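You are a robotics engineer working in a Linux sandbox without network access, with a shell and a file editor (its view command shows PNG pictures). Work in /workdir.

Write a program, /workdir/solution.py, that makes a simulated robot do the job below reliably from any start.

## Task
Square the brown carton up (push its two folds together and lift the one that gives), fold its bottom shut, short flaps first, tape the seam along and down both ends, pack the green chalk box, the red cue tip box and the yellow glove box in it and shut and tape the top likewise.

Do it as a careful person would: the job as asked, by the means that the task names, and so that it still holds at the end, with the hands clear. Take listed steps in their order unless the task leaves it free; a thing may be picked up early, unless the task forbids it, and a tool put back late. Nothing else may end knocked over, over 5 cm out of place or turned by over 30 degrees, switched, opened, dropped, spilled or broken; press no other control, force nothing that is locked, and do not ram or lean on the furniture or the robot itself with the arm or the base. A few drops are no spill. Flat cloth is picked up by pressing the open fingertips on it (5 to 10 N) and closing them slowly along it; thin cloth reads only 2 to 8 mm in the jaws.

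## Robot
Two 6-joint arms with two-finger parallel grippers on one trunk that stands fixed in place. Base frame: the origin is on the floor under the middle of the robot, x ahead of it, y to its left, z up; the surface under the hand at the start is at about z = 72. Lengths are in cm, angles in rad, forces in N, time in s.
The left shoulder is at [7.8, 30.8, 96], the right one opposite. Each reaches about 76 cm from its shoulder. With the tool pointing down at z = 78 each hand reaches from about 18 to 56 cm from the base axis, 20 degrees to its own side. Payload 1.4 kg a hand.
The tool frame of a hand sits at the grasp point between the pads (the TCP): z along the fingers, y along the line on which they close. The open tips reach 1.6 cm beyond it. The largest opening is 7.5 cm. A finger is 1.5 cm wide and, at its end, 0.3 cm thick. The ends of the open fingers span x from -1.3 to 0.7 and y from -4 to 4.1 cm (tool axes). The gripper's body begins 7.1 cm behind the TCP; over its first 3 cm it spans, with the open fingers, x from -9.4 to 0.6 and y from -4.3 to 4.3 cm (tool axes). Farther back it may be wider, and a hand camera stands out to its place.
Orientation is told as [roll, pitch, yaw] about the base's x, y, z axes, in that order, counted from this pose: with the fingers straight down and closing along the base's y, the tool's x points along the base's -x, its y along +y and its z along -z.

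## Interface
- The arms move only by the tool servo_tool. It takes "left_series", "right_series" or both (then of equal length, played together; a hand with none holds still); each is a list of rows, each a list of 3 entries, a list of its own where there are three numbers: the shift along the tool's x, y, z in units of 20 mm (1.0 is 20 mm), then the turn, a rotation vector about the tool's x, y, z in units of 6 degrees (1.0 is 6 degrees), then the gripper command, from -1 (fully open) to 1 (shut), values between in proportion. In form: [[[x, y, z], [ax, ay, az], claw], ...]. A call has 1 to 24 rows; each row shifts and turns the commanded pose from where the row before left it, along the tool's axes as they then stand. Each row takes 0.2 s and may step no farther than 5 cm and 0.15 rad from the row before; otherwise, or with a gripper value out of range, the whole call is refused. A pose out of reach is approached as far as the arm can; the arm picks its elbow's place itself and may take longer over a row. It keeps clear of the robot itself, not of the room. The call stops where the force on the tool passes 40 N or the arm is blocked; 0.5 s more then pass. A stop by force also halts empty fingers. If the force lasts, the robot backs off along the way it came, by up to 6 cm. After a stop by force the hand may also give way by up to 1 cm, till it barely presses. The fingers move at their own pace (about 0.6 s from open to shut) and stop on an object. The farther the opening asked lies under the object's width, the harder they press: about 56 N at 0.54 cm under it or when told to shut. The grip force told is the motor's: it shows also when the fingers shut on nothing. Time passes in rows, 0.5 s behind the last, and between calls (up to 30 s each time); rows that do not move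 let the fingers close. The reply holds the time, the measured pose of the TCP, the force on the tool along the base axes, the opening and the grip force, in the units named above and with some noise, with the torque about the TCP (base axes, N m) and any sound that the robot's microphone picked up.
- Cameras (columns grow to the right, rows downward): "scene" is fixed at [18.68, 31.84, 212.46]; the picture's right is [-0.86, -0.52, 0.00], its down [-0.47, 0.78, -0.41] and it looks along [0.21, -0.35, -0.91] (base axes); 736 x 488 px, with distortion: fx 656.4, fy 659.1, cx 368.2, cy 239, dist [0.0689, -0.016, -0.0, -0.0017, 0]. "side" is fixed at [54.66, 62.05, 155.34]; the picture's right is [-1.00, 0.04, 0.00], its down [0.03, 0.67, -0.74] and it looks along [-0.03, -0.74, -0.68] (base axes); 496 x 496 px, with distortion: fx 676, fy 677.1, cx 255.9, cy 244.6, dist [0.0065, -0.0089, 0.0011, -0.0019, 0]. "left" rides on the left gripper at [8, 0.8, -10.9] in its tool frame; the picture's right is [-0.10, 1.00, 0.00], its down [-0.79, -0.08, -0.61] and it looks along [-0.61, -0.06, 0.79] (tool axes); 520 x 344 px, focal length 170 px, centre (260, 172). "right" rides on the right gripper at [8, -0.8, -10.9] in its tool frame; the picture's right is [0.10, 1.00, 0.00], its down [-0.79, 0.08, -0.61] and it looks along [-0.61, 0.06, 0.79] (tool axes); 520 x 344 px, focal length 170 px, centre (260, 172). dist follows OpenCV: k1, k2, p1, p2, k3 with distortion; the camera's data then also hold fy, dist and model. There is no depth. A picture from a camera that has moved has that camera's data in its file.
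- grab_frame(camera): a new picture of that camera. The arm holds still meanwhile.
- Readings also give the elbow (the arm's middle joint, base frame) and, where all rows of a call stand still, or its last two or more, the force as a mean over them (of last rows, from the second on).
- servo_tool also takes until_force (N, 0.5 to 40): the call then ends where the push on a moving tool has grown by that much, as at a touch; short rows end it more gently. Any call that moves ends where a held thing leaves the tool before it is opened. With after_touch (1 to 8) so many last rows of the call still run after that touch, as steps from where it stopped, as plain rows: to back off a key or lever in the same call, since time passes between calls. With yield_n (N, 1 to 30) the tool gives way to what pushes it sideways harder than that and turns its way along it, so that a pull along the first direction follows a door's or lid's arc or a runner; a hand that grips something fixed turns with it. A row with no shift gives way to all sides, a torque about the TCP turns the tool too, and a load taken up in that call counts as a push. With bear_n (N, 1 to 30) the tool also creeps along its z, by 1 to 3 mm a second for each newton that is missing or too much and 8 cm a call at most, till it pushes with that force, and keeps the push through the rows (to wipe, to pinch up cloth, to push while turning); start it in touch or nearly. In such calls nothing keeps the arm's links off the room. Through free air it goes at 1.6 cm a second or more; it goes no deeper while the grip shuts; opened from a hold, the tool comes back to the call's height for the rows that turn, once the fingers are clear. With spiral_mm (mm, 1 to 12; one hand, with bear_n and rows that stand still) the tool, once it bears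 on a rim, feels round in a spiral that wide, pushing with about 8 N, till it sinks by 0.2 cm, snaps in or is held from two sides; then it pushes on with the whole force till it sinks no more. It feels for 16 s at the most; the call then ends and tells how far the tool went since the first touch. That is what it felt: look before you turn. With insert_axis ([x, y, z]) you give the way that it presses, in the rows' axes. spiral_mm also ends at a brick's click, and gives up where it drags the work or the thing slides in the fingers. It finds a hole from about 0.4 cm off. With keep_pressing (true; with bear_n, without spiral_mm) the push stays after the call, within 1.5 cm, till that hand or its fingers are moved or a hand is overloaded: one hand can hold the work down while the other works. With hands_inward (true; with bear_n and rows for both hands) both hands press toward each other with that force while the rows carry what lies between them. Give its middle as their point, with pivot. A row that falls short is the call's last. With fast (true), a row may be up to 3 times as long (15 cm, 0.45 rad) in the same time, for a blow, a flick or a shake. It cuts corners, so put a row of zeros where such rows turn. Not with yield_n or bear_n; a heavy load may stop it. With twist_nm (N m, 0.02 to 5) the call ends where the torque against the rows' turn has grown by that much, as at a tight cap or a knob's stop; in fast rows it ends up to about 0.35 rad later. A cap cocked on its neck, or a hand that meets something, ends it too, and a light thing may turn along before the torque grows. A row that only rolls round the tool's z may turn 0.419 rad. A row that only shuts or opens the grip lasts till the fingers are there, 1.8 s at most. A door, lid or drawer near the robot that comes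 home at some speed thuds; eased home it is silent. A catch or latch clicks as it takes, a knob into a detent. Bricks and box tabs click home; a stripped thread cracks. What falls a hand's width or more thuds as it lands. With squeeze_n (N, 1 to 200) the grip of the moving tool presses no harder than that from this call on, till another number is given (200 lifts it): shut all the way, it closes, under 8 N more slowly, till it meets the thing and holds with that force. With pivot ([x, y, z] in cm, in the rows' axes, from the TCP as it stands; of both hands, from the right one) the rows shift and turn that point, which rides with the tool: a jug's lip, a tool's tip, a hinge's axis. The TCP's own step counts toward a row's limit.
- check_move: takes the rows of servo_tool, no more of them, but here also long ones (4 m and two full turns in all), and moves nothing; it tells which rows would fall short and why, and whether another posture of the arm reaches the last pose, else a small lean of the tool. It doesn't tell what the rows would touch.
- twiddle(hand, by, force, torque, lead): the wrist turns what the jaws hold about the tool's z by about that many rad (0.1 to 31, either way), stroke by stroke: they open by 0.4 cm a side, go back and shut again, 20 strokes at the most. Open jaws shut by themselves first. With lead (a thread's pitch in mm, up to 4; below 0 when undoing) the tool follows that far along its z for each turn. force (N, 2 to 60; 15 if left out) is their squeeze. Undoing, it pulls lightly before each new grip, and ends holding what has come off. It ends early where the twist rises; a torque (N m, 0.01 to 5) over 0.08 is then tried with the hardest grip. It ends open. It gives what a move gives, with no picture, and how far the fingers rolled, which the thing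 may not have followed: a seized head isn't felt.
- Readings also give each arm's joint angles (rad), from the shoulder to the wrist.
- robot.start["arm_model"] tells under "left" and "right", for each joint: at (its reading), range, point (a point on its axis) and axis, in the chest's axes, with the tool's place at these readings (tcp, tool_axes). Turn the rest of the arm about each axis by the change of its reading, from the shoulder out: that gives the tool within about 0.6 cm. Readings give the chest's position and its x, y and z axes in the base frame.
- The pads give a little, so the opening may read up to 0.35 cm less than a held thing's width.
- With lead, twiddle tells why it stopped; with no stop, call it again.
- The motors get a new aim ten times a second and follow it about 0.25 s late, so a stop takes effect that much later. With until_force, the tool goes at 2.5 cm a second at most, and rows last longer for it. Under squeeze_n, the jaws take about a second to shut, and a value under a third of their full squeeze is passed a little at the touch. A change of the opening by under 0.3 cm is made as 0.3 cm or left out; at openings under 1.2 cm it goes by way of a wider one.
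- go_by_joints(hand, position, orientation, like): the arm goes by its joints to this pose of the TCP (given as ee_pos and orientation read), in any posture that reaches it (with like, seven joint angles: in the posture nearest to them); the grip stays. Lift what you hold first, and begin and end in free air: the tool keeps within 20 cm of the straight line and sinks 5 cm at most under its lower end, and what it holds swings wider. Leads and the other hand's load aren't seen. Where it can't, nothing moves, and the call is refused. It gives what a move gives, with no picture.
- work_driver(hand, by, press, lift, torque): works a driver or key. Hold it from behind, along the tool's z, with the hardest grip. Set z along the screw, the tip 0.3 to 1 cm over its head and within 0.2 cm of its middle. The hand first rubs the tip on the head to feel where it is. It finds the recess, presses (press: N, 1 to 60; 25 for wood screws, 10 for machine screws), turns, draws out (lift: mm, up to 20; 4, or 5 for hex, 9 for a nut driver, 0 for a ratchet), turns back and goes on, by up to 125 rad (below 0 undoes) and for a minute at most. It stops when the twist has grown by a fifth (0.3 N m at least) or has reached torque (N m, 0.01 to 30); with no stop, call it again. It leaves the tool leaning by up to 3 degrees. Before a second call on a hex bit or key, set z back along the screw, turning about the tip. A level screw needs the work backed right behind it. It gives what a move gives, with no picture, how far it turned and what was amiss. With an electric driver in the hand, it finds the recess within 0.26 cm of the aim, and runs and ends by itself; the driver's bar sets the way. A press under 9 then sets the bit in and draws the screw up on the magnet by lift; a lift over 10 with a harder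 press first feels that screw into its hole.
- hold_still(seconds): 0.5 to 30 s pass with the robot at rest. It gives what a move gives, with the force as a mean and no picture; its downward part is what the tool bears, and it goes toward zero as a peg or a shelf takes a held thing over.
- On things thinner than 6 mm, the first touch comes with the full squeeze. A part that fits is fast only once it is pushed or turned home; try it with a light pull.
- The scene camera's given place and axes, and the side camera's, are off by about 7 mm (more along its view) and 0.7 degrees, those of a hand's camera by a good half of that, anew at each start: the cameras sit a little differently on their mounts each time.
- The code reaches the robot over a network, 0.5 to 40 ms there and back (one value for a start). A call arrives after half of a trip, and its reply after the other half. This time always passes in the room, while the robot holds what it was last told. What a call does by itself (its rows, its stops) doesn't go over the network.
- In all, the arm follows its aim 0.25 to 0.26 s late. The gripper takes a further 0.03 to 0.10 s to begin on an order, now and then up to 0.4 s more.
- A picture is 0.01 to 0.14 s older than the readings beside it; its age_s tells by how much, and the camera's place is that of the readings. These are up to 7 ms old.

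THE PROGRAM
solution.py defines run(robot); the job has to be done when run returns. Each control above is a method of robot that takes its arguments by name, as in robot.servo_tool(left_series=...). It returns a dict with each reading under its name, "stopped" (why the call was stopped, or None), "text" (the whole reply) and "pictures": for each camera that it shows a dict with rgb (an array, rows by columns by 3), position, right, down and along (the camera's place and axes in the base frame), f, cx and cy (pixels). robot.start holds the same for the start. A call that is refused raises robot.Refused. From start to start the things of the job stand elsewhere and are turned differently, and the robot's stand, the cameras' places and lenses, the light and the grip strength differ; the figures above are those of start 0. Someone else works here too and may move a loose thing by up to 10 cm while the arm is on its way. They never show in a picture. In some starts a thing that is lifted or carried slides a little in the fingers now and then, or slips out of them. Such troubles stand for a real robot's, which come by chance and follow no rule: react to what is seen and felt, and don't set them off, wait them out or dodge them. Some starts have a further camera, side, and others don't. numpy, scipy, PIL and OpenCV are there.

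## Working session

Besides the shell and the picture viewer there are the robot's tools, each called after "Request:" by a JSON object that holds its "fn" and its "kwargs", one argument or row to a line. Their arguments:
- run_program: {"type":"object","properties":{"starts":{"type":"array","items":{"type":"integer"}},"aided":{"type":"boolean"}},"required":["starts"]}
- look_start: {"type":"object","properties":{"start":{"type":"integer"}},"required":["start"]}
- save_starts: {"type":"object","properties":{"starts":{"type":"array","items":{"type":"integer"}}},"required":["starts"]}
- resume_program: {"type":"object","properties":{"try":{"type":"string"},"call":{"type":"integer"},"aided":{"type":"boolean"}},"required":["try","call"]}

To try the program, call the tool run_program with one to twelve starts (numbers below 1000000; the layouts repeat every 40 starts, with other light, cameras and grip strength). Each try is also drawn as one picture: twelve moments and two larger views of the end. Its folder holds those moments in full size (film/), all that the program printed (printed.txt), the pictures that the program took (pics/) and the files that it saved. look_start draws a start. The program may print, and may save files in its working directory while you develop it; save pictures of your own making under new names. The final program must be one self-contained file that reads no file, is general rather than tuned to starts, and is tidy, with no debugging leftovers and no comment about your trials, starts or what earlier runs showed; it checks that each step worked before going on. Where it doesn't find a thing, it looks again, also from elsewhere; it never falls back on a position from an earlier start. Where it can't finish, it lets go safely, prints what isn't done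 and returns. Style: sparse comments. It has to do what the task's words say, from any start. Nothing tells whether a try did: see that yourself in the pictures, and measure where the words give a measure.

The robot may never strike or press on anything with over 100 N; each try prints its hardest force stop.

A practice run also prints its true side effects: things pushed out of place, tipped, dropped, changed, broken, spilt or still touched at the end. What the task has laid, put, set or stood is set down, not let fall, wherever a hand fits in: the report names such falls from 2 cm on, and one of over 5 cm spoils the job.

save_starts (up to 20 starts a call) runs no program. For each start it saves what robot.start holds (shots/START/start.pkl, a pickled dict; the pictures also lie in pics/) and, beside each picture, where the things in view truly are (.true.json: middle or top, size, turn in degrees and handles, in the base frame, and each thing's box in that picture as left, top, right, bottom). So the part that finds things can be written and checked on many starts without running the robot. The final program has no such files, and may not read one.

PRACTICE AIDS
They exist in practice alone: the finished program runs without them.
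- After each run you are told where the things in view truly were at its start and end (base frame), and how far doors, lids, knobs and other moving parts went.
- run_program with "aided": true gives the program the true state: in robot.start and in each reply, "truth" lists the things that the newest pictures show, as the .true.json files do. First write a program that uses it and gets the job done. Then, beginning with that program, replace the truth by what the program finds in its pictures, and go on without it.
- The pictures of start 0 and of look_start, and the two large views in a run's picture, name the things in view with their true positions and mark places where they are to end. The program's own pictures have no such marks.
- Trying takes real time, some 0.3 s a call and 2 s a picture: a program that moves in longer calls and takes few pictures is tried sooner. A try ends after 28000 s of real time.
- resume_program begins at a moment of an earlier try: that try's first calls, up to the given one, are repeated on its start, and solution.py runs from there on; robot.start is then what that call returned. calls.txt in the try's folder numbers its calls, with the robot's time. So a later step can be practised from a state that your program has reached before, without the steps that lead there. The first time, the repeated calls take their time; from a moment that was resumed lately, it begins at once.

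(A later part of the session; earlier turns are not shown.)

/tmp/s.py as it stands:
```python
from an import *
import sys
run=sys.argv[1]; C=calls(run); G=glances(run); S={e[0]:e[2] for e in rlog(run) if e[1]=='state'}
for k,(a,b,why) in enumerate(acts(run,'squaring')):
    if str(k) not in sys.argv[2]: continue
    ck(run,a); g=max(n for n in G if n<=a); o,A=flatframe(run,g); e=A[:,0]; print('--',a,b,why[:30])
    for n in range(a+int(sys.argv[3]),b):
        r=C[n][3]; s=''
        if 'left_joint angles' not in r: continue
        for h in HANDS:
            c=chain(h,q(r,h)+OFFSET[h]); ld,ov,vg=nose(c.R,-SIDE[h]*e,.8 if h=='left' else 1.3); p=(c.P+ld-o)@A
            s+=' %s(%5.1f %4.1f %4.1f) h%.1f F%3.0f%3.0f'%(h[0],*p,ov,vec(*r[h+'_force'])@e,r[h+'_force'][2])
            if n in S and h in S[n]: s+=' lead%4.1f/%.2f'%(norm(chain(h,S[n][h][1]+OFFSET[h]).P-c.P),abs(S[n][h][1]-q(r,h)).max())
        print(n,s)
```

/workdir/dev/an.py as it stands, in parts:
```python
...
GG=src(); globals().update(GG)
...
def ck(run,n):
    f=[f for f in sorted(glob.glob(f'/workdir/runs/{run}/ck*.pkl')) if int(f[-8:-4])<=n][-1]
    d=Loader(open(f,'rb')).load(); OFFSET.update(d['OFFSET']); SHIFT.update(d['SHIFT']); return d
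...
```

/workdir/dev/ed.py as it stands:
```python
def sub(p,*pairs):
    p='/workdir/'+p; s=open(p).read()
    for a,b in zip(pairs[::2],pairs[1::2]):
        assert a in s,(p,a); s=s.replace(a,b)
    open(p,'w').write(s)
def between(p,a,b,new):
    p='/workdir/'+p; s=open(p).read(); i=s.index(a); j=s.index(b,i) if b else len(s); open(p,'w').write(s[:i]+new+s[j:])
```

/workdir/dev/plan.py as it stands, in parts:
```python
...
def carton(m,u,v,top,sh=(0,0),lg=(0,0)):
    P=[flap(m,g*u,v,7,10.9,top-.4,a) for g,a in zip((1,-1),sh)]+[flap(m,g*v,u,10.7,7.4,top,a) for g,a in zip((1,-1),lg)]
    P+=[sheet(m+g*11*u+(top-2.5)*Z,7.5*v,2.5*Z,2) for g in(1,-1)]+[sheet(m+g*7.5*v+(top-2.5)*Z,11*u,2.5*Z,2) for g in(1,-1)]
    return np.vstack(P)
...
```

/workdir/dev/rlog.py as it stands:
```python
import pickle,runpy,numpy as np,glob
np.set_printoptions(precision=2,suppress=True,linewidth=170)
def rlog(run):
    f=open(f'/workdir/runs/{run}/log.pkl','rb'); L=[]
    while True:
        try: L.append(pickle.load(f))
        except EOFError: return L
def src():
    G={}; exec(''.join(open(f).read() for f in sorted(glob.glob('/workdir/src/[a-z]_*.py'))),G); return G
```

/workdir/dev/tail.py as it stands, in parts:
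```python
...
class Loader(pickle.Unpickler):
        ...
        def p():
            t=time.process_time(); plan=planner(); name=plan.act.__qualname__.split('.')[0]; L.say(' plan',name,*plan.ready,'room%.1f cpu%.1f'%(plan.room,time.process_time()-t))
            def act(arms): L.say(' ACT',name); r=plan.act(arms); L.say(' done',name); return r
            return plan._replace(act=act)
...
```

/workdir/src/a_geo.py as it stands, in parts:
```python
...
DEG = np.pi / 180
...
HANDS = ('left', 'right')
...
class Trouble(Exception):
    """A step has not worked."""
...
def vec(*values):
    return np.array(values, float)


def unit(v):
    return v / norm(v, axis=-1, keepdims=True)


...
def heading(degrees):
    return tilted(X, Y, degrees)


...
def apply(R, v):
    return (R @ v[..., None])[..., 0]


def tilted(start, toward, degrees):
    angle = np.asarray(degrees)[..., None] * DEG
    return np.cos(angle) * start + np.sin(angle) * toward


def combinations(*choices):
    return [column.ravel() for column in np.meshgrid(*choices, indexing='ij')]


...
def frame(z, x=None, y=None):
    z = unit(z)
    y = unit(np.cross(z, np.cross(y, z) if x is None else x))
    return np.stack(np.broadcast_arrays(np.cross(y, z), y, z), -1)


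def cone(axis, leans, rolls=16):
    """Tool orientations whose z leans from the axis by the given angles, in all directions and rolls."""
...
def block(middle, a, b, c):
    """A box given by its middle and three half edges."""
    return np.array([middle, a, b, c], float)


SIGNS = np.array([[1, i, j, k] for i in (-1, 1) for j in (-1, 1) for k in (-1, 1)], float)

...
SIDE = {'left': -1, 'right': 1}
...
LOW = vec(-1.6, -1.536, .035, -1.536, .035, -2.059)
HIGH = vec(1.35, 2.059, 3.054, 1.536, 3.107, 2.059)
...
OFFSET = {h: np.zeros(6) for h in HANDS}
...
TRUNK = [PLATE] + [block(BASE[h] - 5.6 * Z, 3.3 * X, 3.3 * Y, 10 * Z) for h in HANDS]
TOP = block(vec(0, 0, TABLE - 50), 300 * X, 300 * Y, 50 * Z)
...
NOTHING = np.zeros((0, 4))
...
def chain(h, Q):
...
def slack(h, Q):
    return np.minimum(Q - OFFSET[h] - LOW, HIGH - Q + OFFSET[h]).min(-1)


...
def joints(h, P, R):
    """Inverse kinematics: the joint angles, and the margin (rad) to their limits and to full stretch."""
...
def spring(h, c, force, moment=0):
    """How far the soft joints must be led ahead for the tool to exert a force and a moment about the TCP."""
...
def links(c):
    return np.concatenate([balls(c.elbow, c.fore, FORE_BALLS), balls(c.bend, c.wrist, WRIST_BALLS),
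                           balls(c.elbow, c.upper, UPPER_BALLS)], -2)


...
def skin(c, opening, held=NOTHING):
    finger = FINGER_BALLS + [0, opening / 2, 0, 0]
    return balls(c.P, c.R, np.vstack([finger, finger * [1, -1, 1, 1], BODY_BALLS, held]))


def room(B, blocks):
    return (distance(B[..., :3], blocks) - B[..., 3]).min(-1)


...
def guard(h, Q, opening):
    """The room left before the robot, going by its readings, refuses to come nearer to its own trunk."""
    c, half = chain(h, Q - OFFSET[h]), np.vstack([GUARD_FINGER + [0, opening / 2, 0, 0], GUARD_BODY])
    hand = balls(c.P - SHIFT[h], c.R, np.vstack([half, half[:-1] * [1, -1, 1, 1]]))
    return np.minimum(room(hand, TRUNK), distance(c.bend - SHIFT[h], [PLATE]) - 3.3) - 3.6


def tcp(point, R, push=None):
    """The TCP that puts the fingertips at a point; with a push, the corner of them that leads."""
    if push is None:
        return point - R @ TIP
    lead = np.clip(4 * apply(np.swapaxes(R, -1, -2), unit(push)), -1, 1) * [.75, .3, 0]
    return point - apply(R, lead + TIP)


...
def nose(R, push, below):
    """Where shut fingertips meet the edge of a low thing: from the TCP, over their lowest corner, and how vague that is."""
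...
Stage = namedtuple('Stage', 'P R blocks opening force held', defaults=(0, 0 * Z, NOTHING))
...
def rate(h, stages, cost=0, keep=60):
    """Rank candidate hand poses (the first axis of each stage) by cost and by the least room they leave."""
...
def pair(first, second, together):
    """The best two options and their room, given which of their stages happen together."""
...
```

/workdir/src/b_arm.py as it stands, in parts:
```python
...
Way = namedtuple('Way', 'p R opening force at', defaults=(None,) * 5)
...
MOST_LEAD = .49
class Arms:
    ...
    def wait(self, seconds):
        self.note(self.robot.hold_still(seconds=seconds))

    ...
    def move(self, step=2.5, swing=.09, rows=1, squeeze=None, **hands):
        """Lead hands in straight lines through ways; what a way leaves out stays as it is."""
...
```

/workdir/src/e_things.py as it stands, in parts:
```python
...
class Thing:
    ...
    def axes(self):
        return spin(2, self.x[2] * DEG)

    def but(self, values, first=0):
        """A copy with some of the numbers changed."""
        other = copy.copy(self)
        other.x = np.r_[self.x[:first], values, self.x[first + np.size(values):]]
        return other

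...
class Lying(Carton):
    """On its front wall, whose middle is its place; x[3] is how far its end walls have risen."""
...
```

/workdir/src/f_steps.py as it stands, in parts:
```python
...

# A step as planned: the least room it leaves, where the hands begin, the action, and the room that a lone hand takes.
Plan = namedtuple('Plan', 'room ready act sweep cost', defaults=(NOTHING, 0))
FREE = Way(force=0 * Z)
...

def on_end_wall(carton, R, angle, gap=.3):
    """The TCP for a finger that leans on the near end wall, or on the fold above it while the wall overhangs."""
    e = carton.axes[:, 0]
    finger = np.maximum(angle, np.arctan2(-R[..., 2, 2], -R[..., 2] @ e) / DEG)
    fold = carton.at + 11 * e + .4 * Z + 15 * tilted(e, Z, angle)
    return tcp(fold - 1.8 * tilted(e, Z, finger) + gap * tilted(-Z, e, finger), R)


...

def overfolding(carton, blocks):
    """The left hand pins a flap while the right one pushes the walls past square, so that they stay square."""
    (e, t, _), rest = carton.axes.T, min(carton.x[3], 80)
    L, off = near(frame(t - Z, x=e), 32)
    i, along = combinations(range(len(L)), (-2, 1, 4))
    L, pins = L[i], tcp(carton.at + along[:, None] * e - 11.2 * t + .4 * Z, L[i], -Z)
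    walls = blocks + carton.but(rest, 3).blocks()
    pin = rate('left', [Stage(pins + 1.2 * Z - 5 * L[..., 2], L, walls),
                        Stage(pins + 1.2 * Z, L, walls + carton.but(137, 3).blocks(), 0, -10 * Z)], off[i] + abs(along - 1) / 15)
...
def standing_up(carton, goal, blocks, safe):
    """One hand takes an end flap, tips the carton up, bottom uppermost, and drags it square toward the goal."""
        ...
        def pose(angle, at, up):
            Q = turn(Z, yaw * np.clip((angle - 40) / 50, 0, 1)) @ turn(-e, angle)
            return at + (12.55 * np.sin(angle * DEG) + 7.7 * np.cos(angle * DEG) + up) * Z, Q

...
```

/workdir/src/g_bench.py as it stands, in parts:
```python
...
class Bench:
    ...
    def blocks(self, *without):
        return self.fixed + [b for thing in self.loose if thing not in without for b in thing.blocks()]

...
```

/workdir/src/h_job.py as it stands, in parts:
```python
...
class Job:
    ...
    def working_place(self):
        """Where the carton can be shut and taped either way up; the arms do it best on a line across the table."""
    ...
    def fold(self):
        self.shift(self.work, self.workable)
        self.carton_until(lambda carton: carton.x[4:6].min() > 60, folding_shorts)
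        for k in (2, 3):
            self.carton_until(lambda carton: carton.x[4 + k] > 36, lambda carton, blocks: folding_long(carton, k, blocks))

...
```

View /workdir/v/a.png

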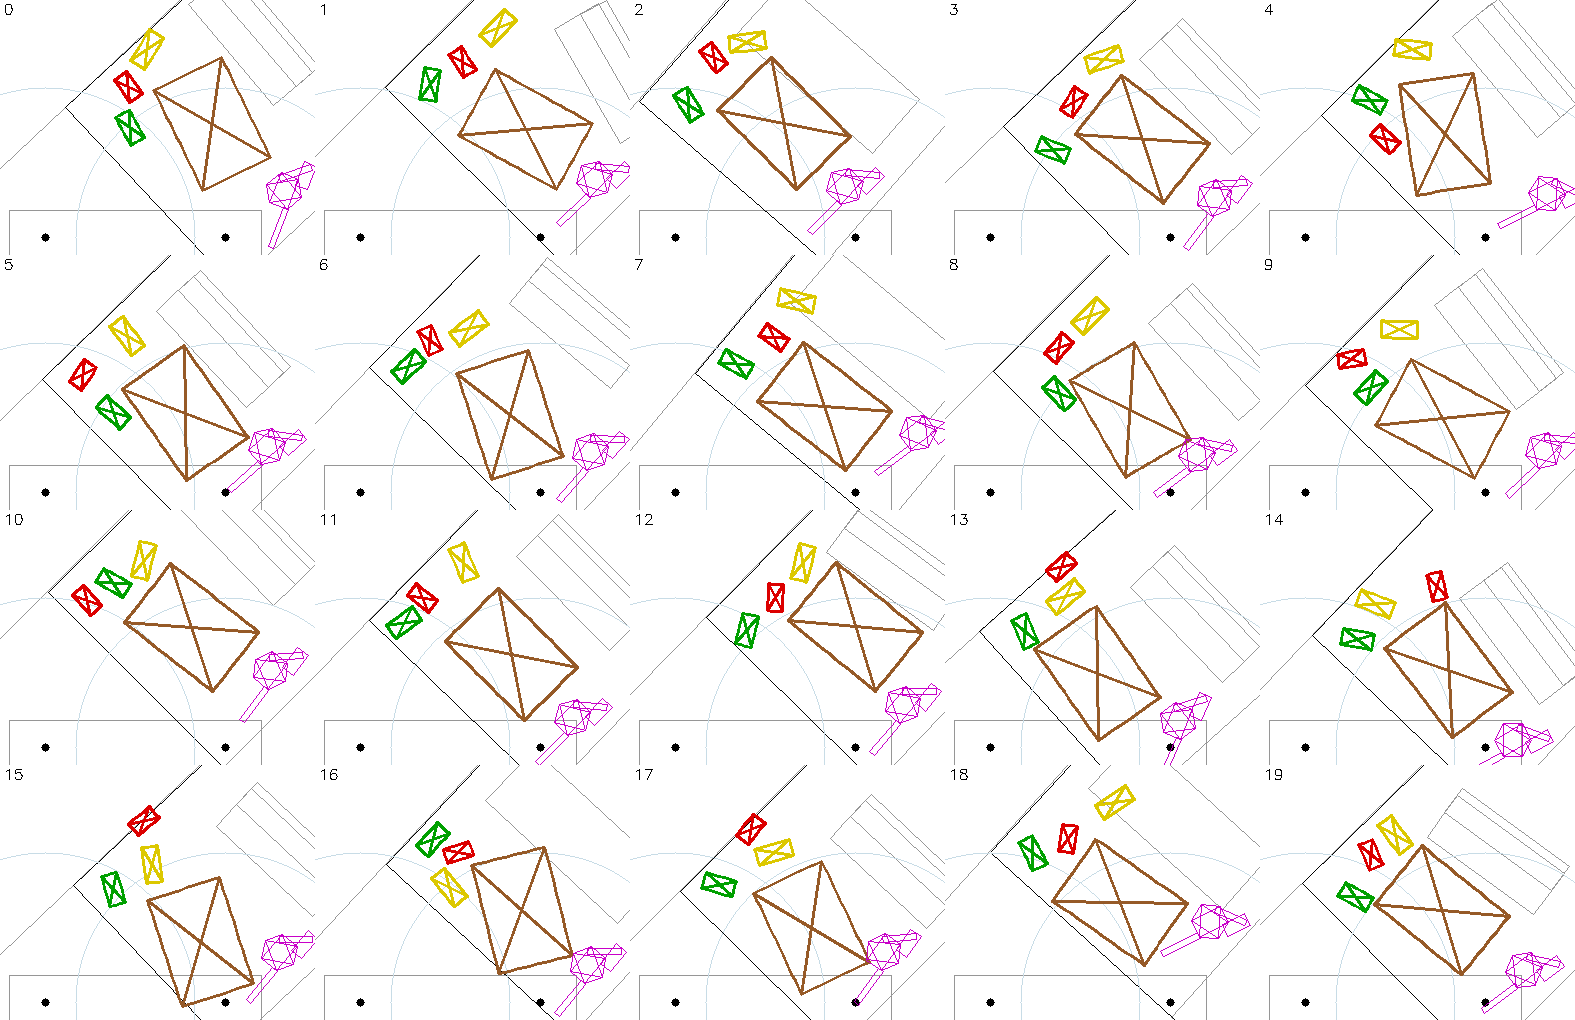

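```bash
cd /workdir && cat > /tmp/m.py <<'E'
from an import *
def strength(h,P,R,d):
    Q,m=joints(h,P,R); c=chain(h,Q); s=spring(h,c,d+0*P); F=np.minimum(.49/norm(s,axis=1),37)*(m>.03)*(guard(h,Q,0)>.5)*(room(skin(c,0),[TOP])>-.2)*(room(links(c),[TOP])>1)
    for k in range(8):
        L=Q+F[:,None]*s; bad=(slack(h,L)<0)|(guard(h,L,0)<0); F=np.where(bad,F*.9,F)
    return F*~bad
for leans in ((12,18,24),(30,35),(40,45,50)):
  print('leans',leans)
  for yaw in (-150,-135,-120,-105,-90):
    e=heading(yaw); t=np.cross(Z,e); row=''
    flip,lean,side,roll=combinations((1,-1),leans,np.arange(-40,41,10),np.arange(-90,90,15))
    R=frame(tilted(tilted(-Z,-e,lean),t,side),x=flip[:,None]*tilted(-t,-e,roll))
    L=frame(tilted(tilted(-Z,e,lean),t,side),x=flip[:,None]*tilted(-t,-e,roll))
    for y in (-22,-12,-2):
        for x in (34,38,42,46,50):
            at=vec(x,y,72); a=np.minimum(strength('right',tcp(at+26*e+4*Z,R),R,-e),99*(strength('right',tcp(at+28*e+.5*Z,R),R,-e)>0)); b=strength('left',tcp(at-11*e+.6*Z,L),L,e)
            row+=' %2.0f/%2.0f'%(b.max(),a.max())
        row+=' |'
    print(yaw,row)
E
dev/py /tmp/m.py
```

```text
leans (12, 18, 24)
-150  30/ 0 29/ 0 28/27 25/30  0/34 | 30/ 0 29/ 0 29/ 0 28/29 27/32 | 29/ 0 29/ 0 29/ 0 29/26 28/28 |
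-135  32/ 0 31/33 30/34 30/35 28/36 | 32/ 0 31/26 31/33 30/35 29/34 | 31/ 0 30/ 0 30/31 30/32 29/31 |
-120  33/31 32/32 32/33 31/33 30/34 | 34/33 33/34 33/35 32/35 31/35 | 33/34 33/35 32/35 32/34 31/34 |
-105  31/30 31/30 31/31 31/31 31/31 | 33/32 33/33 33/33 33/33 32/33 | 35/35 34/36 34/35 33/35 33/35 |
-90  30/29 30/29 30/29 30/29 29/29 | 31/31 32/31 32/31 32/31 31/31 | 34/33 34/34 33/33 33/33 33/33 |
leans (30, 35)
-150  32/ 0 31/ 0 26/ 0 26/28  0/37 | 33/ 0 32/ 0 31/ 0 25/26 25/35 | 32/ 0 32/ 0 31/ 0 30/24 25/27 |
-135  36/ 0 35/34 33/37 32/37 26/37 | 37/ 0 36/ 0 34/28 33/37 31/37 | 36/ 0 35/ 0 34/26 32/36 31/36 |
-120  37/34 37/36 37/37 35/37 34/37 | 37/34 37/37 37/37 37/37 35/37 | 37/28 37/37 37/37 36/37 35/37 |
-105  37/33 37/34 37/35 37/35 36/36 | 37/36 37/37 37/37 37/37 37/37 | 37/37 37/37 37/37 37/37 37/37 |
-90  34/31 35/32 35/32 35/32 35/33 | 37/34 37/35 37/35 37/36 37/35 | 37/37 37/37 37/37 37/37 37/37 |
leans (40, 45, 50)
-150  36/ 0 28/ 0 27/ 0  0/30  0/32 | 37/ 0 36/ 0 28/ 0 26/ 0  0/28 | 37/ 0 37/ 0 33/ 0 26/ 0 26/26 |
-135  37/ 0 37/34 36/37 33/37 27/37 | 37/ 0 37/ 0 37/29 36/37 33/37 | 37/ 0 37/ 0 37/28 36/37 34/37 |
-120  37/36 37/37 37/37 37/37 36/37 | 37/30 37/37 37/37 37/37 37/37 | 37/29 37/37 37/37 37/37 37/37 |
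-105  37/37 37/37 37/37 37/37 37/37 | 37/37 37/37 37/37 37/37 37/37 | 37/37 37/37 37/37 37/37 37/37 |
-90  37/37 37/37 37/37 37/37 37/37 | 37/37 37/37 37/37 37/37 37/37 | 37/37 37/37 37/37 37/37 37/37 |
```

```bash
cd /workdir && cat /tmp/sq.py | cut -c1-250; dev/py /tmp/s.py 081_start12 0 2 | cut -c1-130; dev/py /tmp/s.py 081_start6 0 1 | cut -c1-130; grep -n "see carton" runs/081_start6/trace.txt | head -8 | cut -c1-150
```

```text
def trial(job,name,Lz,Lx,hl,Rz,Rx,hr,forces,lift=1.5):
    arms,bench,carton=job.arms,job.bench,job.bench.carton
    def planner():
        A=carton.axes; e,t,_=A.T
        R={'left':frame(A@vec(*Lz),x=A@vec(*Lx)),'right':frame(A@vec(*Rz),x=A@vec(*Rx))}
        N={'left':nose(R['left'],e,.8),'right':nose(R['right'],-e,1.3)}
        folds={h:carton.at+s*e+N[h][1]*Z-N[h][0] for h,s in (('left',-11),('right',26))}
        feet={h:folds[h]+2*SIDE[h]*e for h in HANDS}; hover={'left':hl,'right':hr}
        def shear():
            L.grab_frame(camera='scene'); T=L.T; o=max((T[k] for k in T if k.endswith('wall')),key=lambda o:o['call']); return o['now'] if o['now']<90 else 180-o['now']
        err={}
        def tips(): return ' '.join(fm((arms.pose(h)[0]-folds[h]-err[h])@A+N[h][1]*Z) for h in HANDS)
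        def act(arms):
            arms.move(step=1, **{h: Way(p + 1.6 * Z) for h, p in feet.items()})
            arms.move(step=.3, **{h: Way(p - .5 * Z, force=-2 * Z) for h, p in feet.items()})
            e0={h: (arms.pose(h)[0] - p) * Z for h, p in feet.items()}
            arms.move(rows=3, **{h: Way(p + e0[h]+.2*Z, force=0*Z) for h, p in feet.items()})
            err.update({h: (arms.pose(h)[0] - p) * Z for h, p in feet.items()}); e1=dict(err); err.update(e0)
            start={h:folds[h]+err[h]+hover[h]*Z for h in HANDS}
            arms.move(step=.4,**{h:[Way(feet[h]+err[h]+(hover[h]+.2)*Z),Way(start[h]+SIDE[h]*e)] for h in HANDS})
            a=tips()
            arms.move(step=.4,**{h:Way(start[h]) for h in HANDS})
            down=2*Z*(hl<.3)
            arms.move(left=Way(force=11*e-down), right=Way(force=-14*e))
            L.say('TRIAL',name,'h%.2f %.2f'%(N['left'][1],N['right'][1]),'err',fm([d[h][2] for d in (e0,e1) for h in HANDS]),a,'|',tips())
            if (arms.pose('left')[0]-folds['left']-arms.pose('right')[0]+folds['right'])@e>3.5: raise Trouble('slip')
            arms.move(step=.5, right=Way(start['right'] + lift * Z)); res=[]
            try:
                for f in forces:
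                    arms.move(left=Way(force=(f-3) * e - down), right=Way(force=-f * e+f*lift/37*-Z)); s=shear()
                    res.append('%d(%.0f,%.0f):%.1f'%(f,-vec(*arms.read['left_force'])@e,vec(*arms.read['right_force'])@e,s))
                    if s>4: break
            finally: L.say('TRIAL    ',*res,tips())
            arms.move(left=Way(force=8*e-down), right=Way(force=-10*e)); arms.move(step=.6,right=Way(start['right']+.3*Z))
            arms.move(left=FREE,right=FREE); arms.move(left=Way(feet['left'] + 3 * Z), right=Way(feet['right'] + 3 * Z))
        return Plan(1,{h:Way(feet[h]+4*Z,R[h],0) for h in HANDS},act)
    try:
        job.perform(carton,planner); bench.glance(carton)
    except Trouble as e: L.say('TRIAL trouble',e); arms.let_go(); bench.look(carton)
def experiment(self):
    bench=self.bench
    F=(15,17,19,21,23,25,27,30,33)
    goal=vec(46.5,1,-130)
    L1=((.5,.5,-.71),(0,-.82,-.58)); L2=((.2,.4,-1),(0,-1,0)); L3=((.3,.6,-.7),(-.3,-1,0))
    R1=((-.3,0,-1),(0,-1,0)); R2=((-.15,-.5,-.85),(.36,-.83,.42)); R3=((-.6,0,-.8),(0,-1,0))
    for name,l,hl,r,hr in (('L1R2',L1,.1,R2,.2),('L1R1',L1,.1,R1,.7),('L3R1',L3,.1,R1,.7),('L2R1',L2,.1,R1,.7),('L1R1low',L1,.1,R1,.3),('L1R4',L1,.1,((.1,-.3,-1),(0,-1,0)),.3),('L1hiR1',L1,.35,R1,.7)):
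        if bench.carton.gap(goal)>2.5: self.step(bench.carton, lambda: dragging(bench.carton, goal, bench.blocks(bench.carton)))
        if bench.carton.x[3]<9: trial(self,name,*l,hl,*r,hr,F)
Job.square=experiment
-- 73 77 ROUBLE a fingertip has slipped
75  l(-12.3 -0.1  1.9) h0.3 F  2 12 lead 4.4/0.08 r( 28.5 -0.5  0.6) h0.6 F -1  9 lead 1.4/0.04
76  l(-10.4  0.3  2.6) h0.3 F -4 -0 lead 0.5/0.05 r( 26.7 -0.9  0.7) h0.7 F  1  2 lead 0.9/0.02
-- 75 77 ROUBLE stopped in row 7 (right
76  l(-12.5 -1.1  1.5) h0.2 F  1  3 lead 0.8/0.05 r( 28.1 -1.4  2.7) h0.8 F -1  2 lead 0.7/0.03
10:  57   116   see carton off0.6 [38.4 -17.8 -162.8 2.5] err [-0.3 -0.1 -0.8 0.5] tilt0 f0.94/1.8 cpu0.5
14:  68   137   see carton off1.3 [38.6 -7.9 -127.9 2.6] err [0.1 0.1 0.1 0.6] tilt0 f0.96/3.0 cpu0.4
16:  73   145   see carton off0.9 [38.0 -7.7 -128.6 2.6] err [-0.5 0.3 -0.6 0.6] tilt0 f0.95/2.3 cpu0.5
21:  89   166   see carton off0.9 [38.6 -7.8 -128.0 2.2] err [0.1 0.2 -0.0 0.2] tilt0 f0.96/3.0 cpu0.4
23:  94   173   see carton off0.7 [37.9 -7.7 -128.0 3.0] err [-0.6 0.3 0.0 1.0] tilt0 f0.94/2.4 cpu0.5
27: 114   213   see carton off1.8 [37.9 -6.8 -125.0 6.0] err [0.0 0.2 0.0 -0.4] tilt0 f0.95/3.0 cpu0.4
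29: 120   224   see carton off0.4 [37.9 -7.2 -124.9 3.9] err [0.0 -0.2 0.1 -2.5] tilt0 f0.94/1.5 cpu0.5
32: 129   240   see carton off1.3 [41.0 -11.2 -125.5 2.9] err [0.0 0.2 -0.5 0.5] tilt0 f0.96/3.0 cpu0.4
```

```bash
cd /workdir && cat >> dev/an.py <<'E'
def why(h,stages,cost=0,top=1):
    """per-stage margins of the best candidate"""
    o=RATE(h,stages,cost,top); n=max(len(s.P) if s.P.ndim>1 else 1 for s in stages); i=o.index[0]; out=[]
    for s in stages:
        P,R=np.broadcast_to(s.P,(n,3))[i],np.broadcast_to(s.R,(n,3,3))[i]; Q,m=joints(h,P,R); c=chain(h,Q); L=Q+spring(h,c,s.force)
        r=dict(lim=10*m,guard=guard(h,Q,s.opening),link=room(links(c),s.blocks),skin=3*room(skin(c,s.opening,s.held),s.blocks),led=min(10*slack(h,L),guard(h,L,s.opening))+.5); k=min(r,key=r.get)
        if k=='lim': k+=str(np.minimum(Q-OFFSET[h]-LOW,HIGH-Q+OFFSET[h]).argmin()+1 if slack(h,Q)<=m+1e-9 else 'R')
        if k in('skin','link'): k+='#%d'%np.argmin([room(skin(c,s.opening,s.held) if k=='skin' else links(c),[b]) for b in s.blocks])
        out.append('%s%.1f'%(k+':',min(r.values())))
    print('  ',h,'room%.1f cost%.1f'%(o.room[0],o.cost[0]),*out)
RATE=rate
def explain(f,G=None):
    G=G or GG; old=G['rate']
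    def r(h,stages,cost=0,keep=60): why(h,stages,cost); return old(h,stages,cost,keep)
    G['rate']=r
    try: p=f(); print('  plan room %.1f'%p.room); return p
    finally: G['rate']=old
E
cat > /tmp/a.py <<'E'
from an import *
d=ck('081_start6',169); j=d['job']; b=j.bench; j.work=j.work if j.work is not None else j.working_place(); print(j.work,b.carton.x)
explain(lambda:standing_up(b.carton,j.work,b.blocks(b.carton),b.safe))
print('map')
for yaw in (-150,-135,-120,-105,-90):
    print(yaw,' | '.join(' '.join('%4.1f/%4.1f'%(p.room,p.cost) for x in (36,42,48) for p in [standing_up(Lying([x,y,yaw,88]),vec(36,-12,137),[TOP,block(vec(200,0,0),X,Y,Z)],lambda P:3+0*P[...,0,0])]) for y in (-22,-12,-2)))
E
dev/py /tmp/a.py; grep "see carton" runs/081_start11/trace.txt | tail -12 | cut -c1-170
```

```text
[ 40.63 -11.56 125.  ] [  42.68  -11.25 -120.66   90.9 ]
   left room-2.0 cost2.5 guard:3.1 lim3:5.9 lim1:6.3 lim4:1.4 lim4:1.7 lim4:2.3 lim4:0.9 lim4:-2.0
   right room-2.2 cost9.1 skin#17:-1.9 guard:-2.2 lim4:6.2 lim4:2.2 lim4:2.8 lim4:3.4 lim5:4.8 lim4:2.6
  plan room -2.0
map
-150  0.7/ 2.5  0.1/ 2.5  3.0/ 0.0 |  0.7/ 0.5  1.2/ 2.5  2.0/ 0.0 |  1.0/ 0.5  1.0/ 0.5  0.9/ 0.5
-135  1.2/ 2.5  0.7/ 2.5  2.0/ 0.5 |  1.0/ 0.5  0.7/ 0.5  1.8/ 0.5 |  0.9/ 0.5  1.0/ 0.5  1.7/ 0.5
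-120 -3.2/ 5.6  1.1/ 2.5  0.6/ 2.5 | -2.0/ 2.0  1.0/ 0.5  0.6/ 0.5 | -2.1/ 2.0  1.0/ 0.5  1.2/ 0.5
-105 -3.6/ 2.0 -2.3/ 6.4  0.8/ 2.5 | -3.2/ 6.4 -1.6/ 2.0  0.9/ 0.5 | -3.0/ 6.4 -1.7/ 0.0  1.0/ 0.5
-90 -2.9/ 2.5 -1.9/ 2.0  0.3/ 6.6 | -3.0/ 2.5 -1.8/ 2.5  0.4/ 2.0 | -3.2/ 2.5 -1.8/ 2.5  0.4/ 0.0
 299   565   see carton off0.3 [44.5 -6.7 -131.8 90.5] err [0.1 0.4 0.2 0.3] tilt0 f0.93/2.4 cpu0.4
 312   593   see carton off4.1 [44.8 -2.0 133.1 -4.0 61.2 -1.7 -3.1 -2.6] err [0.0 0.5 0.1 0.9 62.6 -1.7 -3.3 -2.7] z12.6 tilt90 f0.94/2.3 f0.94/2.3 cpu1.4
 317   601   see carton off0.4 [44.8 -1.8 133.7 -5.1 63.3 -3.3 -1.6 -1.6] err [0.0 0.7 0.7 -0.3 64.7 -3.3 -1.8 -1.7] z12.6 tilt90 f0.87/1.8 cpu0.4
 328   616   see carton off1.5 [45.6 -3.6 139.6 -11.5 76.6 -1.3 5.5 -2.3] err [0.2 0.4 0.6 1.2 78.0 -1.3 4.2 -2.4] z12.6 tilt90 f0.94/2.4 cpu0.4
 332   619   see carton off0.4 [45.4 -3.3 139.9 -13.0 75.2 -4.1 6.2 -2.1] err [0.0 0.7 0.9 -0.3 76.6 -4.1 4.9 -2.2] z12.6 tilt90 f0.91/1.6 cpu0.4
 343   633   see carton off0.4 [46.1 -4.9 140.2 -12.8 76.5 -1.1 4.2 -2.1] err [0.3 0.4 1.2 0.2 77.9 -1.1 3.4 -2.2] z12.6 tilt90 f0.94/2.5 cpu0.4
 347   636   see carton off0.5 [45.9 -4.6 140.7 -13.5 77.0 -4.3 4.9 -1.1] err [0.1 0.7 1.7 -0.5 78.4 -4.3 4.1 -1.2] z12.6 tilt90 f0.91/1.7 cpu0.4
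 358   650   see carton off0.5 [46.2 -5.2 140.4 -13.4 77.0 -1.0 5.9 -2.9] err [0.2 0.3 0.4 0.7 78.4 -1.0 4.8 -3.0] z12.6 tilt90 f0.94/2.5 cpu0.4
 362   654   see carton off0.5 [46.0 -4.9 140.7 -14.0 74.3 -4.3 4.5 0.3] err [-0.0 0.6 0.7 0.0 75.7 -4.3 3.4 0.2] z12.6 tilt90 f0.89/1.7 cpu0.5
 373   668   see carton off0.9 [46.1 -5.5 140.6 -13.1 74.9 -0.7 4.6 -2.5] err [0.3 0.3 0.6 0.7 76.3 -0.7 3.4 -2.6] z12.6 tilt90 f0.94/2.5 cpu0.4
 377   671   see carton off0.5 [45.8 -5.1 141.0 -14.1 70.2 -3.7 5.3 -2.0] err [0.0 0.6 1.0 -0.3 71.6 -3.7 4.1 -2.1] z12.6 tilt90 f0.90/1.6 cpu0.4
 388   685   see carton off1.4 [45.6 -5.8 140.5 -13.7 73.5 -1.9 7.9 -1.7] err [0.1 0.4 0.5 0.5 74.9 -1.9 6.8 -1.8] z12.6 tilt90 f0.94/2.5 cpu0.4
```

```bash
cd /workdir && cat dev/ed.py && cat src/d_fit.py | sed -n 1,125p
```

```text
def sub(p,*pairs):
    p='/workdir/'+p; s=open(p).read()
    for a,b in zip(pairs[::2],pairs[1::2]):
        assert a in s,(p,a); s=s.replace(a,b)
    open(p,'w').write(s)
def between(p,a,b,new):
    p='/workdir/'+p; s=open(p).read(); i=s.index(a); j=s.index(b,i) if b else len(s); open(p,'w').write(s[:i]+new+s[j:])

# ---------------------------------------------------------------- finding things

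# Hue (degrees), its tolerance and half the usual saturation.
PAINTS = {'brown': (44.5, 10.5, .19), 'yellow': (22, 12, .2), 'red': (85, 11, .25), 'green': (-63, 22, .14),
          'tape': (40, 12, .5)}
GRID = np.stack(np.meshgrid(np.arange(-5., 95), np.arange(-75., 55), [TABLE], indexing='ij'), -1)[:, :, 0]


class Sight:
    """What the pixels of a view speak for: from -1 (against) to 1 (for), and 0 where something is in the way."""

    def __init__(self, view, white):
        self.view, self.maps, hulls = view, {}, []
        for h, (angles, width, held) in view.arms.items():
            c = chain(h, angles + OFFSET[h])
            body = skin(c, width, held)
            hulls += ([body[norm(body[:, :3] - view.C, axis=1) > 6] + [0, 0, 0, .25], links(c)] if h == view.camera
                      else [body + [0, 0, 0, .6], hull(c)])
        hulls, blocks = np.vstack(hulls), [np.vstack([b[0], b[1:] + .4 * unit(b[1:])]) for b in TRUNK]
        rows, columns = view.rgb.shape[:2]
        pixels = np.stack(np.meshgrid(np.arange(1.5, columns, 4), np.arange(1.5, rows, 4)), -1)
        self.rays = (view.rays(pixels.reshape(-1, 2)) @ view.A.T).reshape(*pixels.shape[:2], 3)
        away = hulls[:, :3] - view.C
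        far = norm(away, axis=1)
        wide = np.sqrt(np.maximum(1 - ((hulls[:, 3] + .015 * far) / far) ** 2, 0))
        self.hidden = (self.rays @ unit(away[wide > 0]).T > wide[wide > 0]).any(-1) | (self.depth(blocks) < np.inf)
        r, g, b = np.moveaxis(cv2.GaussianBlur(view.rgb.astype(np.float32), (0, 0), .6) / np.float32(unit(white) * 3 ** .5), -1, 0)
        self.level = (r + g + b) / 3
        self.hue, self.strength = np.arctan2(r - g, g - b) / DEG, np.hypot(r - g, g - b) / (self.level + 10)
        middle = self.depth([block(vec(36, -5, TABLE), 18 * X, 28 * Y, .1 * Z)]) < np.inf
        plain = self.level[self.shown(self.hidden | ~middle) & (self.strength < .08)]
        self.level /= np.percentile(plain, 75) if len(plain) > 200 else white.mean()

    def depth(self, blocks):
        found = np.full(self.rays.shape[:2], np.inf)
        for b in blocks:
            dual = np.linalg.inv(b[1:])
            start, pace = (self.view.C - b[0]) @ dual, self.rays @ dual + 1e-9
            enter, leave = ((-np.sign(pace) - start) / pace).max(-1), ((np.sign(pace) - start) / pace).min(-1)
            found = np.where(np.maximum(enter, 0) < leave, np.minimum(found, enter), found)
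        return found

    def shown(self, hidden):
        return cv2.resize(np.float32(hidden), self.level.shape[::-1]) < .3

    def shows(self, point, radius):
        """How well the surroundings of a point are seen."""
        spots = np.int32(self.view.project(point + radius * heading(np.arange(0, 360, 30))) // 4)
        within = ((spots >= 0) & (spots < self.hidden.shape[::-1])).all(1)
        free = ~self.hidden[spots[within, 1], spots[within, 0]]
        return free.sum() * self.view.f[0] / (norm(point - self.view.C) + 20) * (self.view.A[:, 2] @ (point - self.view.C) > 0)

    def likeness(self, paint):
        if paint == 'table':
            return np.minimum(2 - self.strength / .07, (self.level - .52) / .1)
        if paint == 'dark':
            return (.5 - self.level) / .12
        if paint == 'roll':
            return np.max([self.likeness('tape'), self.likeness('red'), np.minimum(self.likeness('brown'), 0)], 0)
        hue, tolerance, half = PAINTS[paint]
        value = np.minimum(2 * self.strength / half - 2, (tolerance - abs(self.hue - hue)) / 3)
        label = np.minimum(np.maximum(self.level - 1.1, .4 - self.level) / .1 - 1, 0)
        return np.where(self.strength < .2, np.maximum(value, label), value) if paint in BOXES else value

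    def map(self, paint, blocks=(), far=1e3):
        """Blocks nearer than `far` hide what is sought; those behind it may look like it, and so count less."""
        if paint not in self.maps:
            self.maps[paint] = np.clip(self.likeness(paint), -1, 1).astype(np.float32)
        depth = self.depth(blocks)
        votes = self.maps[paint] * self.shown(self.hidden | (depth < far))
        return np.where(self.shown(depth < np.inf), votes, np.minimum(votes, .3 * votes))


def heat(sights, paint, height, blocks=()):
    """The mean vote of the sights over the table's grid, at a height above it."""
    total, count = 0, .5
    for sight in sights:
        where = np.float32(sight.view.project(GRID + height * Z))
        vote = cv2.remap(sight.map(paint, blocks), where, None, cv2.INTER_LINEAR)
        total, count = total + vote, count + (vote != 0)
    return np.float32(total / count)


def peak(votes, size):
    return GRID[np.unravel_index(cv2.blur(votes, (size, size)).argmax(), votes.shape)]


Fit = namedtuple('Fit', 'x fill seen score')


def fit(sights, shape, guess, spread, blocks=(), rounds=22, count=50):
    """The numbers x for which shape(x), convex polygons by paint, best covers that paint in the sights.

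    Also gives the balance of the votes inside the outline, and in how many views' worth it is seen."""
    rng, guess, spread = np.random.default_rng(0), vec(*guess), vec(*spread)
    first = shape(guess[None])
    middle, layers = np.mean([polygons[0].mean((0, 1)) for polygons in first.values()], 0), []
    for sight in sights:
        far = norm(middle - sight.view.C)
        if (middle - sight.view.C) @ sight.view.A[:, 2] > .4 * far:
            layers += [(sight.view, paint, sight.map(paint, blocks, far), far / sight.view.f[0]) for paint in first]

    def cover(corners, votes):
        low = np.clip(corners.min((0, 1)) // 16, 0, votes.shape[::-1])
        part = votes[low[1]:max(corners[..., 1].max() // 16 + 2, 0), low[0]:max(corners[..., 0].max() // 16 + 2, 0)]
        mask = np.zeros(part.shape, np.uint8)
        for polygon in np.int32(corners - 16 * low) if part.size else ():
            cv2.fillConvexPoly(mask, polygon, 1, cv2.LINE_8, 4)
        return part[mask.view(bool)]

    mean, cov = guess, np.diag(spread ** 2)
    for k in range(rounds):
        tries = mean + rng.normal(size=(count * (3 if k < 2 else 1), len(mean))) @ np.linalg.cholesky(cov).T
        drawn, score = shape(tries), -.3 * (((tries - guess) / spread) ** 2).sum(1)
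        for view, paint, votes, scale in layers:
            score += [cover(corners, votes).sum() * scale * .2 for corners in np.int32(16 * view.project(drawn[paint]))]
        best = tries[np.argsort(-score)[:count // 5]]
        step, mean = best - mean, best.mean(0)
        cov = .45 * cov + .55 * (.3 * step.T @ step / len(best) + .7 * np.cov(best.T)) + 1e-6 * np.diag(spread ** 2)
    drawn, total, shown, seen = shape(mean[None]), 0, 1e-6, 0
    for view, paint, votes, scale in layers:
        corners = view.project(drawn[paint][0])
        inside = cover(np.int32(16 * corners), votes)
        total, shown = total + np.sign(inside).sum() * scale, shown + np.count_nonzero(inside) * scale
```

```bash
cd /workdir && cat > /tmp/e.py <<'E'
from ed import *
between('src/f_steps.py','def on_end_wall','def overfolding','''def near_fold(carton, angle):
    e = carton.axes[:, 0]
    return carton.at + 11 * e + .4 * Z + 15 * tilted(e, Z, angle)


def strength(h, P, R, push):
    """How hard a hand can push before its joints lag too far."""
    return MOST_LEAD / norm(spring(h, chain(h, joints(h, P, R)[0]), push + 0 * P), axis=-1)


def squaring(carton, blocks, higher=0, squeeze=32):
    """The fingertips push the two folds together, and the right one lifts the fold that gives.

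    That takes least force with the tips' leading edges level with the creases. So the tips stand on the table, leaning
    as far as puts those edges there, and the right one then stays in the notch that opens at its fold."""
    e, t, _ = carton.axes.T
    L = cone(-Z, (25, 35, 45, 55), 24)
    lead, low, vague = nose(L, e, .8)
    far = carton.at - 11 * e + low[:, None] * Z - lead
    bears = strength('left', far, L, e) + 4
    stop = rate('left', [Stage(far - 1.5 * e + Z, L, blocks), Stage(far - e + Z, L, blocks + carton.but(85, 3).blocks(), 0, 24 * e)],
                8 * np.maximum(abs(low - .33) - .07, 0) + 8 * vague + np.maximum(squeeze - bears, 0) / 3)
    lean, side, roll = combinations((12, 18, 24, 30, 36), np.arange(-40, 41, 10), np.arange(0, 360, 15))
    R = {a: frame(tilted(tilted(-Z, -e, np.interp(a, [20, 60], [1, 0]) * (lean - 12) + 12), t, side), x=tilted(-t, -e, roll))
         for a in (2, 14, 20, 30, 40, 55, 70, 82)}
    lead, over, vague = nose(R[2], -e, 1.3)
    close, edge = carton.at + 26 * e + over[:, None] * Z - lead, apply(np.swapaxes(R[2], 1, 2), lead)
    P = {a: near_fold(carton, a) - .2 * Z * (a > 25) - apply(R[a], edge) for a in R}
    pushes = strength('right', P[14], R[14], -e)
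    lift = rate('right', [Stage(close + 1.5 * e + .8 * Z, R[2], blocks), Stage(P[14], R[14], blocks, 0, -28 * e)]
                + [Stage(P[a], R[a], blocks) for a in (40, 82)],
                8 * vague + 4 * np.maximum(abs(over - .85) - .07, 0) + abs(side) / 100 + np.maximum(squeeze - pushes, 0) / 3)
    i, j, spare = pair(stop, lift, [(0, 0)] + [(1, k) for k in range(4)])
    first, folds, squeeze = {'left': L[i], 'right': R[2][j]}, {'left': far[i], 'right': close[j]}, min(squeeze, bears[i], pushes[j])
    feet = {h: folds[h] + 1.6 * SIDE[h] * e for h in HANDS}
    hover = {'left': max(.55 - low[i], .1), 'right': max(.9 + higher - over[j], 0)}

    def act(arms):
        def given():
            tips = [p + Q @ (first[h].T @ (carton.at + s * e - folds[h])) for h, s in (('left', -11), ('right', 26))
                    for p, Q in [arms.pose(h)]]
            return 37 - norm(tips[0] - tips[1])

        def arc(*stations):
            pushes = [f * unit(carton.at - 11 * e - near_fold(carton, a)) for a, f in stations]
            arms.move(step=1, left=[Way(force=-.9 * (push @ e) * e - 4 * Z) for push in pushes],
                      right=[Way(P[a][j] + error['right'], R[a][j], force=push) for (a, _), push in zip(stations, pushes)])

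        arms.move(step=1, **{h: Way(p + 1.6 * Z) for h, p in feet.items()})
        arms.move(step=.3, **{h: Way(p - .5 * Z, force=-2 * Z) for h, p in feet.items()})
        error = {h: (arms.pose(h)[0] - p + .1 * Z) * Z for h, p in feet.items()}
        if max(abs(error[h][2]) for h in HANDS) > 1.2:
            raise Trouble('a fingertip has not come down on the table')
        start = {h: folds[h] + error[h] + hover[h] * Z for h in HANDS}
        arms.move(step=.4, **{h: [Way(start[h] + 1.6 * SIDE[h] * e + .1 * Z, force=0 * Z), Way(start[h])] for h in HANDS})
        arms.move(left=[Way(force=6 * e), Way(), Way(force=12 * e)],
                  right=[Way(force=-7 * e), Way(force=-7 * e - 4 * Z * (hover['right'] < .2)), Way(force=-14 * e)])
        before = given()
        if before > 3.5:
            raise Trouble('a fingertip has slipped over its fold')
        arms.move(step=.5, left=[Way(), Way(force=(squeeze - 4) * e)],
                  right=[Way(start['right'] + 1.5 * Z), Way(start['right'] + 3 * Z, force=-squeeze * (e + .08 * Z))])
        arms.move(rows=16, left=Way(force=(squeeze - 4) * e - 8 * Z), right=Way())
        arc((20, 22), (30, 15), (40, 12))
        if not .8 < given() - before < 6:
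            arms.move(step=1, left=[Way(), FREE], right=[Way(start['right'] + .5 * Z, first['right'], force=-10 * e), FREE])
            raise Trouble('the folds do not give')
        arc((55, 9), (70, 7), (82, 5))
        arms.wait(3)
        arc((70, 2), (55, 1), (40, 0))
        arms.move(left=Way(feet['left'] + 3 * Z, force=0 * Z), right=Way(P[30][j] + 3.5 * e, R[40][j]))
        return carton.but(30, 3)

    needs = np.vstack([skin(chain(h, joints(h, feet[h] + .8 * Z, first[h])[0]), 0) for h in HANDS])
    return Plan(spare, {h: Way(feet[h] + 4 * Z, first[h], 0) for h in HANDS}, act,
                cost=stop.cost[stop.index == i][0] + lift.cost[lift.index == j][0], needs=needs)


def on_end_wall(carton, R, angle, gap):
    """The TCP for a finger that leans on the near end wall, or on the fold above it while the wall overhangs."""
    e = carton.axes[:, 0]
    finger = np.maximum(angle, np.arctan2(-R[..., 2, 2], -R[..., 2] @ e) / DEG)
    return tcp(near_fold(carton, angle) - 1.8 * tilted(e, Z, finger) + gap * tilted(-Z, e, finger), R)


''')
sub('src/f_steps.py',"""# A step as planned: the least room it leaves, where the hands begin, the action, and the room that a lone hand takes.
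Plan = namedtuple('Plan', 'room ready act sweep cost', defaults=(NOTHING, 0))""",
"""# A step as planned: the least room it leaves, where the hands begin, the action, the room that a lone hand takes,
# how far it is from the best way to do it, and the room that it needs on the table.
Plan = namedtuple('Plan', 'room ready act sweep cost needs', defaults=(NOTHING, 0, NOTHING))""")
sub('src/g_bench.py',"return self.fixed + [b for thing in self.loose if thing not in without for b in thing.blocks()]",
"return self.fixed + [grown(b, .6) for thing in self.loose if thing not in without for b in thing.blocks()]")
sub('src/a_geo.py',"SIGNS = np.array(",'''def grown(b, margin):
    return np.vstack([b[0], b[1:] + margin * unit(b[1:])])


SIGNS = np.array(''')
sub('src/d_fit.py',"[np.vstack([b[0], b[1:] + .4 * unit(b[1:])]) for b in TRUNK]","[grown(b, .4) for b in TRUNK]")
E
dev/py /tmp/e.py; cat > /tmp/a.py <<'E'
from an import *
import time
for yaw in (-150,-135,-120,-105,-90):
    row=''
    for y in (-22,-12,-2):
        for x in (34,38,42,46,50):
            t=time.time(); p=squaring(Lying([x,y,yaw,2]),[TOP]); row+=' %4.1f/%3.1f'%(p.room,p.cost)
        row+=' |'
    print(yaw,row)
print(time.time()-t)
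for x in ([46,-12,-135,2],[42,-12,-120,2],[38,-12,-105,2]):
    c=Lying(x); p=explain(lambda:squaring(c,[TOP])); e=c.axes[:,0]
    for h,w in p.ready.items(): print(h,'z',w.R[:,2]@c.axes,'x',w.R[:,0]@c.axes,np.array(nose(w.R,-SIDE[h]*e,1)[1:]),strength(h,w.p,w.R,e))
E
dev/py /tmp/a.py
```

```text
-150  -4.0/3.4 -3.2/3.4 -1.3/4.1  0.0/4.4 -3.4/3.9 | -5.1/3.6 -3.7/3.5 -1.3/4.0  0.0/3.7  0.0/4.1 | -5.5/4.9 -3.7/2.7 -1.3/4.5  1.0/4.5 -0.1/5.1 |
-135  -1.3/3.0  1.9/2.1  1.7/0.8  1.8/0.8  0.1/2.8 | -2.4/2.8  0.1/3.5  1.9/1.6  1.7/0.7  1.8/1.1 | -2.4/2.9  0.1/4.5  1.1/0.9  1.9/0.7  1.8/1.5 |
-120   1.9/0.8  1.9/0.6  1.9/0.6  2.0/0.7  2.0/0.7 |  1.9/1.8  1.9/0.7  1.9/0.6  1.9/0.6  2.0/0.7 |  1.7/1.5  1.9/0.7  1.9/0.6  1.9/0.6  1.9/0.6 |
-105   1.9/0.6  1.9/0.5  1.9/0.6  1.9/0.6  1.9/0.6 |  1.9/0.5  1.9/0.5  1.9/0.5  1.9/0.5  1.9/0.5 |  1.9/0.5  1.9/0.5  1.9/0.5  1.9/0.5  1.9/0.5 |
-90   2.0/1.4  1.9/1.1  1.9/0.9  1.9/0.8  1.9/1.0 |  1.9/0.4  1.9/0.4  1.9/0.5  1.9/0.5  1.9/0.5 |  1.9/0.4  1.9/0.4  1.9/0.4  1.9/0.4  1.9/0.4 |
0.28831052780151367
   left room1.7 cost0.3 limR:2.1 skin#5:1.7
   right room2.7 cost0.5 skin#0:2.7 guard:4.6 lim3:6.1 lim6:5.2
  plan room 1.7
left z [ 0.57  0.58 -0.57] x [ 0.01 -0.7  -0.71] [0.25 0.03] 28.1178771105103
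right z [-0.49 -0.17 -0.85] x [-0.54 -0.71  0.46] [0.85 0.04] 36.2240917193739
   left room1.9 cost0.3 skin#0:3.3 skin#5:1.9
   right room2.7 cost0.3 skin#0:2.7 led:5.1 lim3:6.4 lim6:5.4
  plan room 1.9
left z [ 0.53  0.47 -0.71] x [ 0.36 -0.88 -0.31] [0.39 0.04] 31.979813728453856
right z [-0.59  0.   -0.81] x [-0.66 -0.58  0.48] [0.92 0.  ] 37.428289137490935
   left room1.9 cost0.3 skin#0:3.3 skin#5:1.9
   right room2.7 cost0.3 skin#0:2.7 guard:6.2 lim4:7.9 lim4:6.7
  plan room 1.9
left z [ 0.68  0.45 -0.57] x [ 0.2  -0.87 -0.45] [0.42 0.02] 38.78854015319487
right z [-0.59  0.   -0.81] x [-0.51 -0.78  0.37] [0.84 0.03] 32.963773226897196
```

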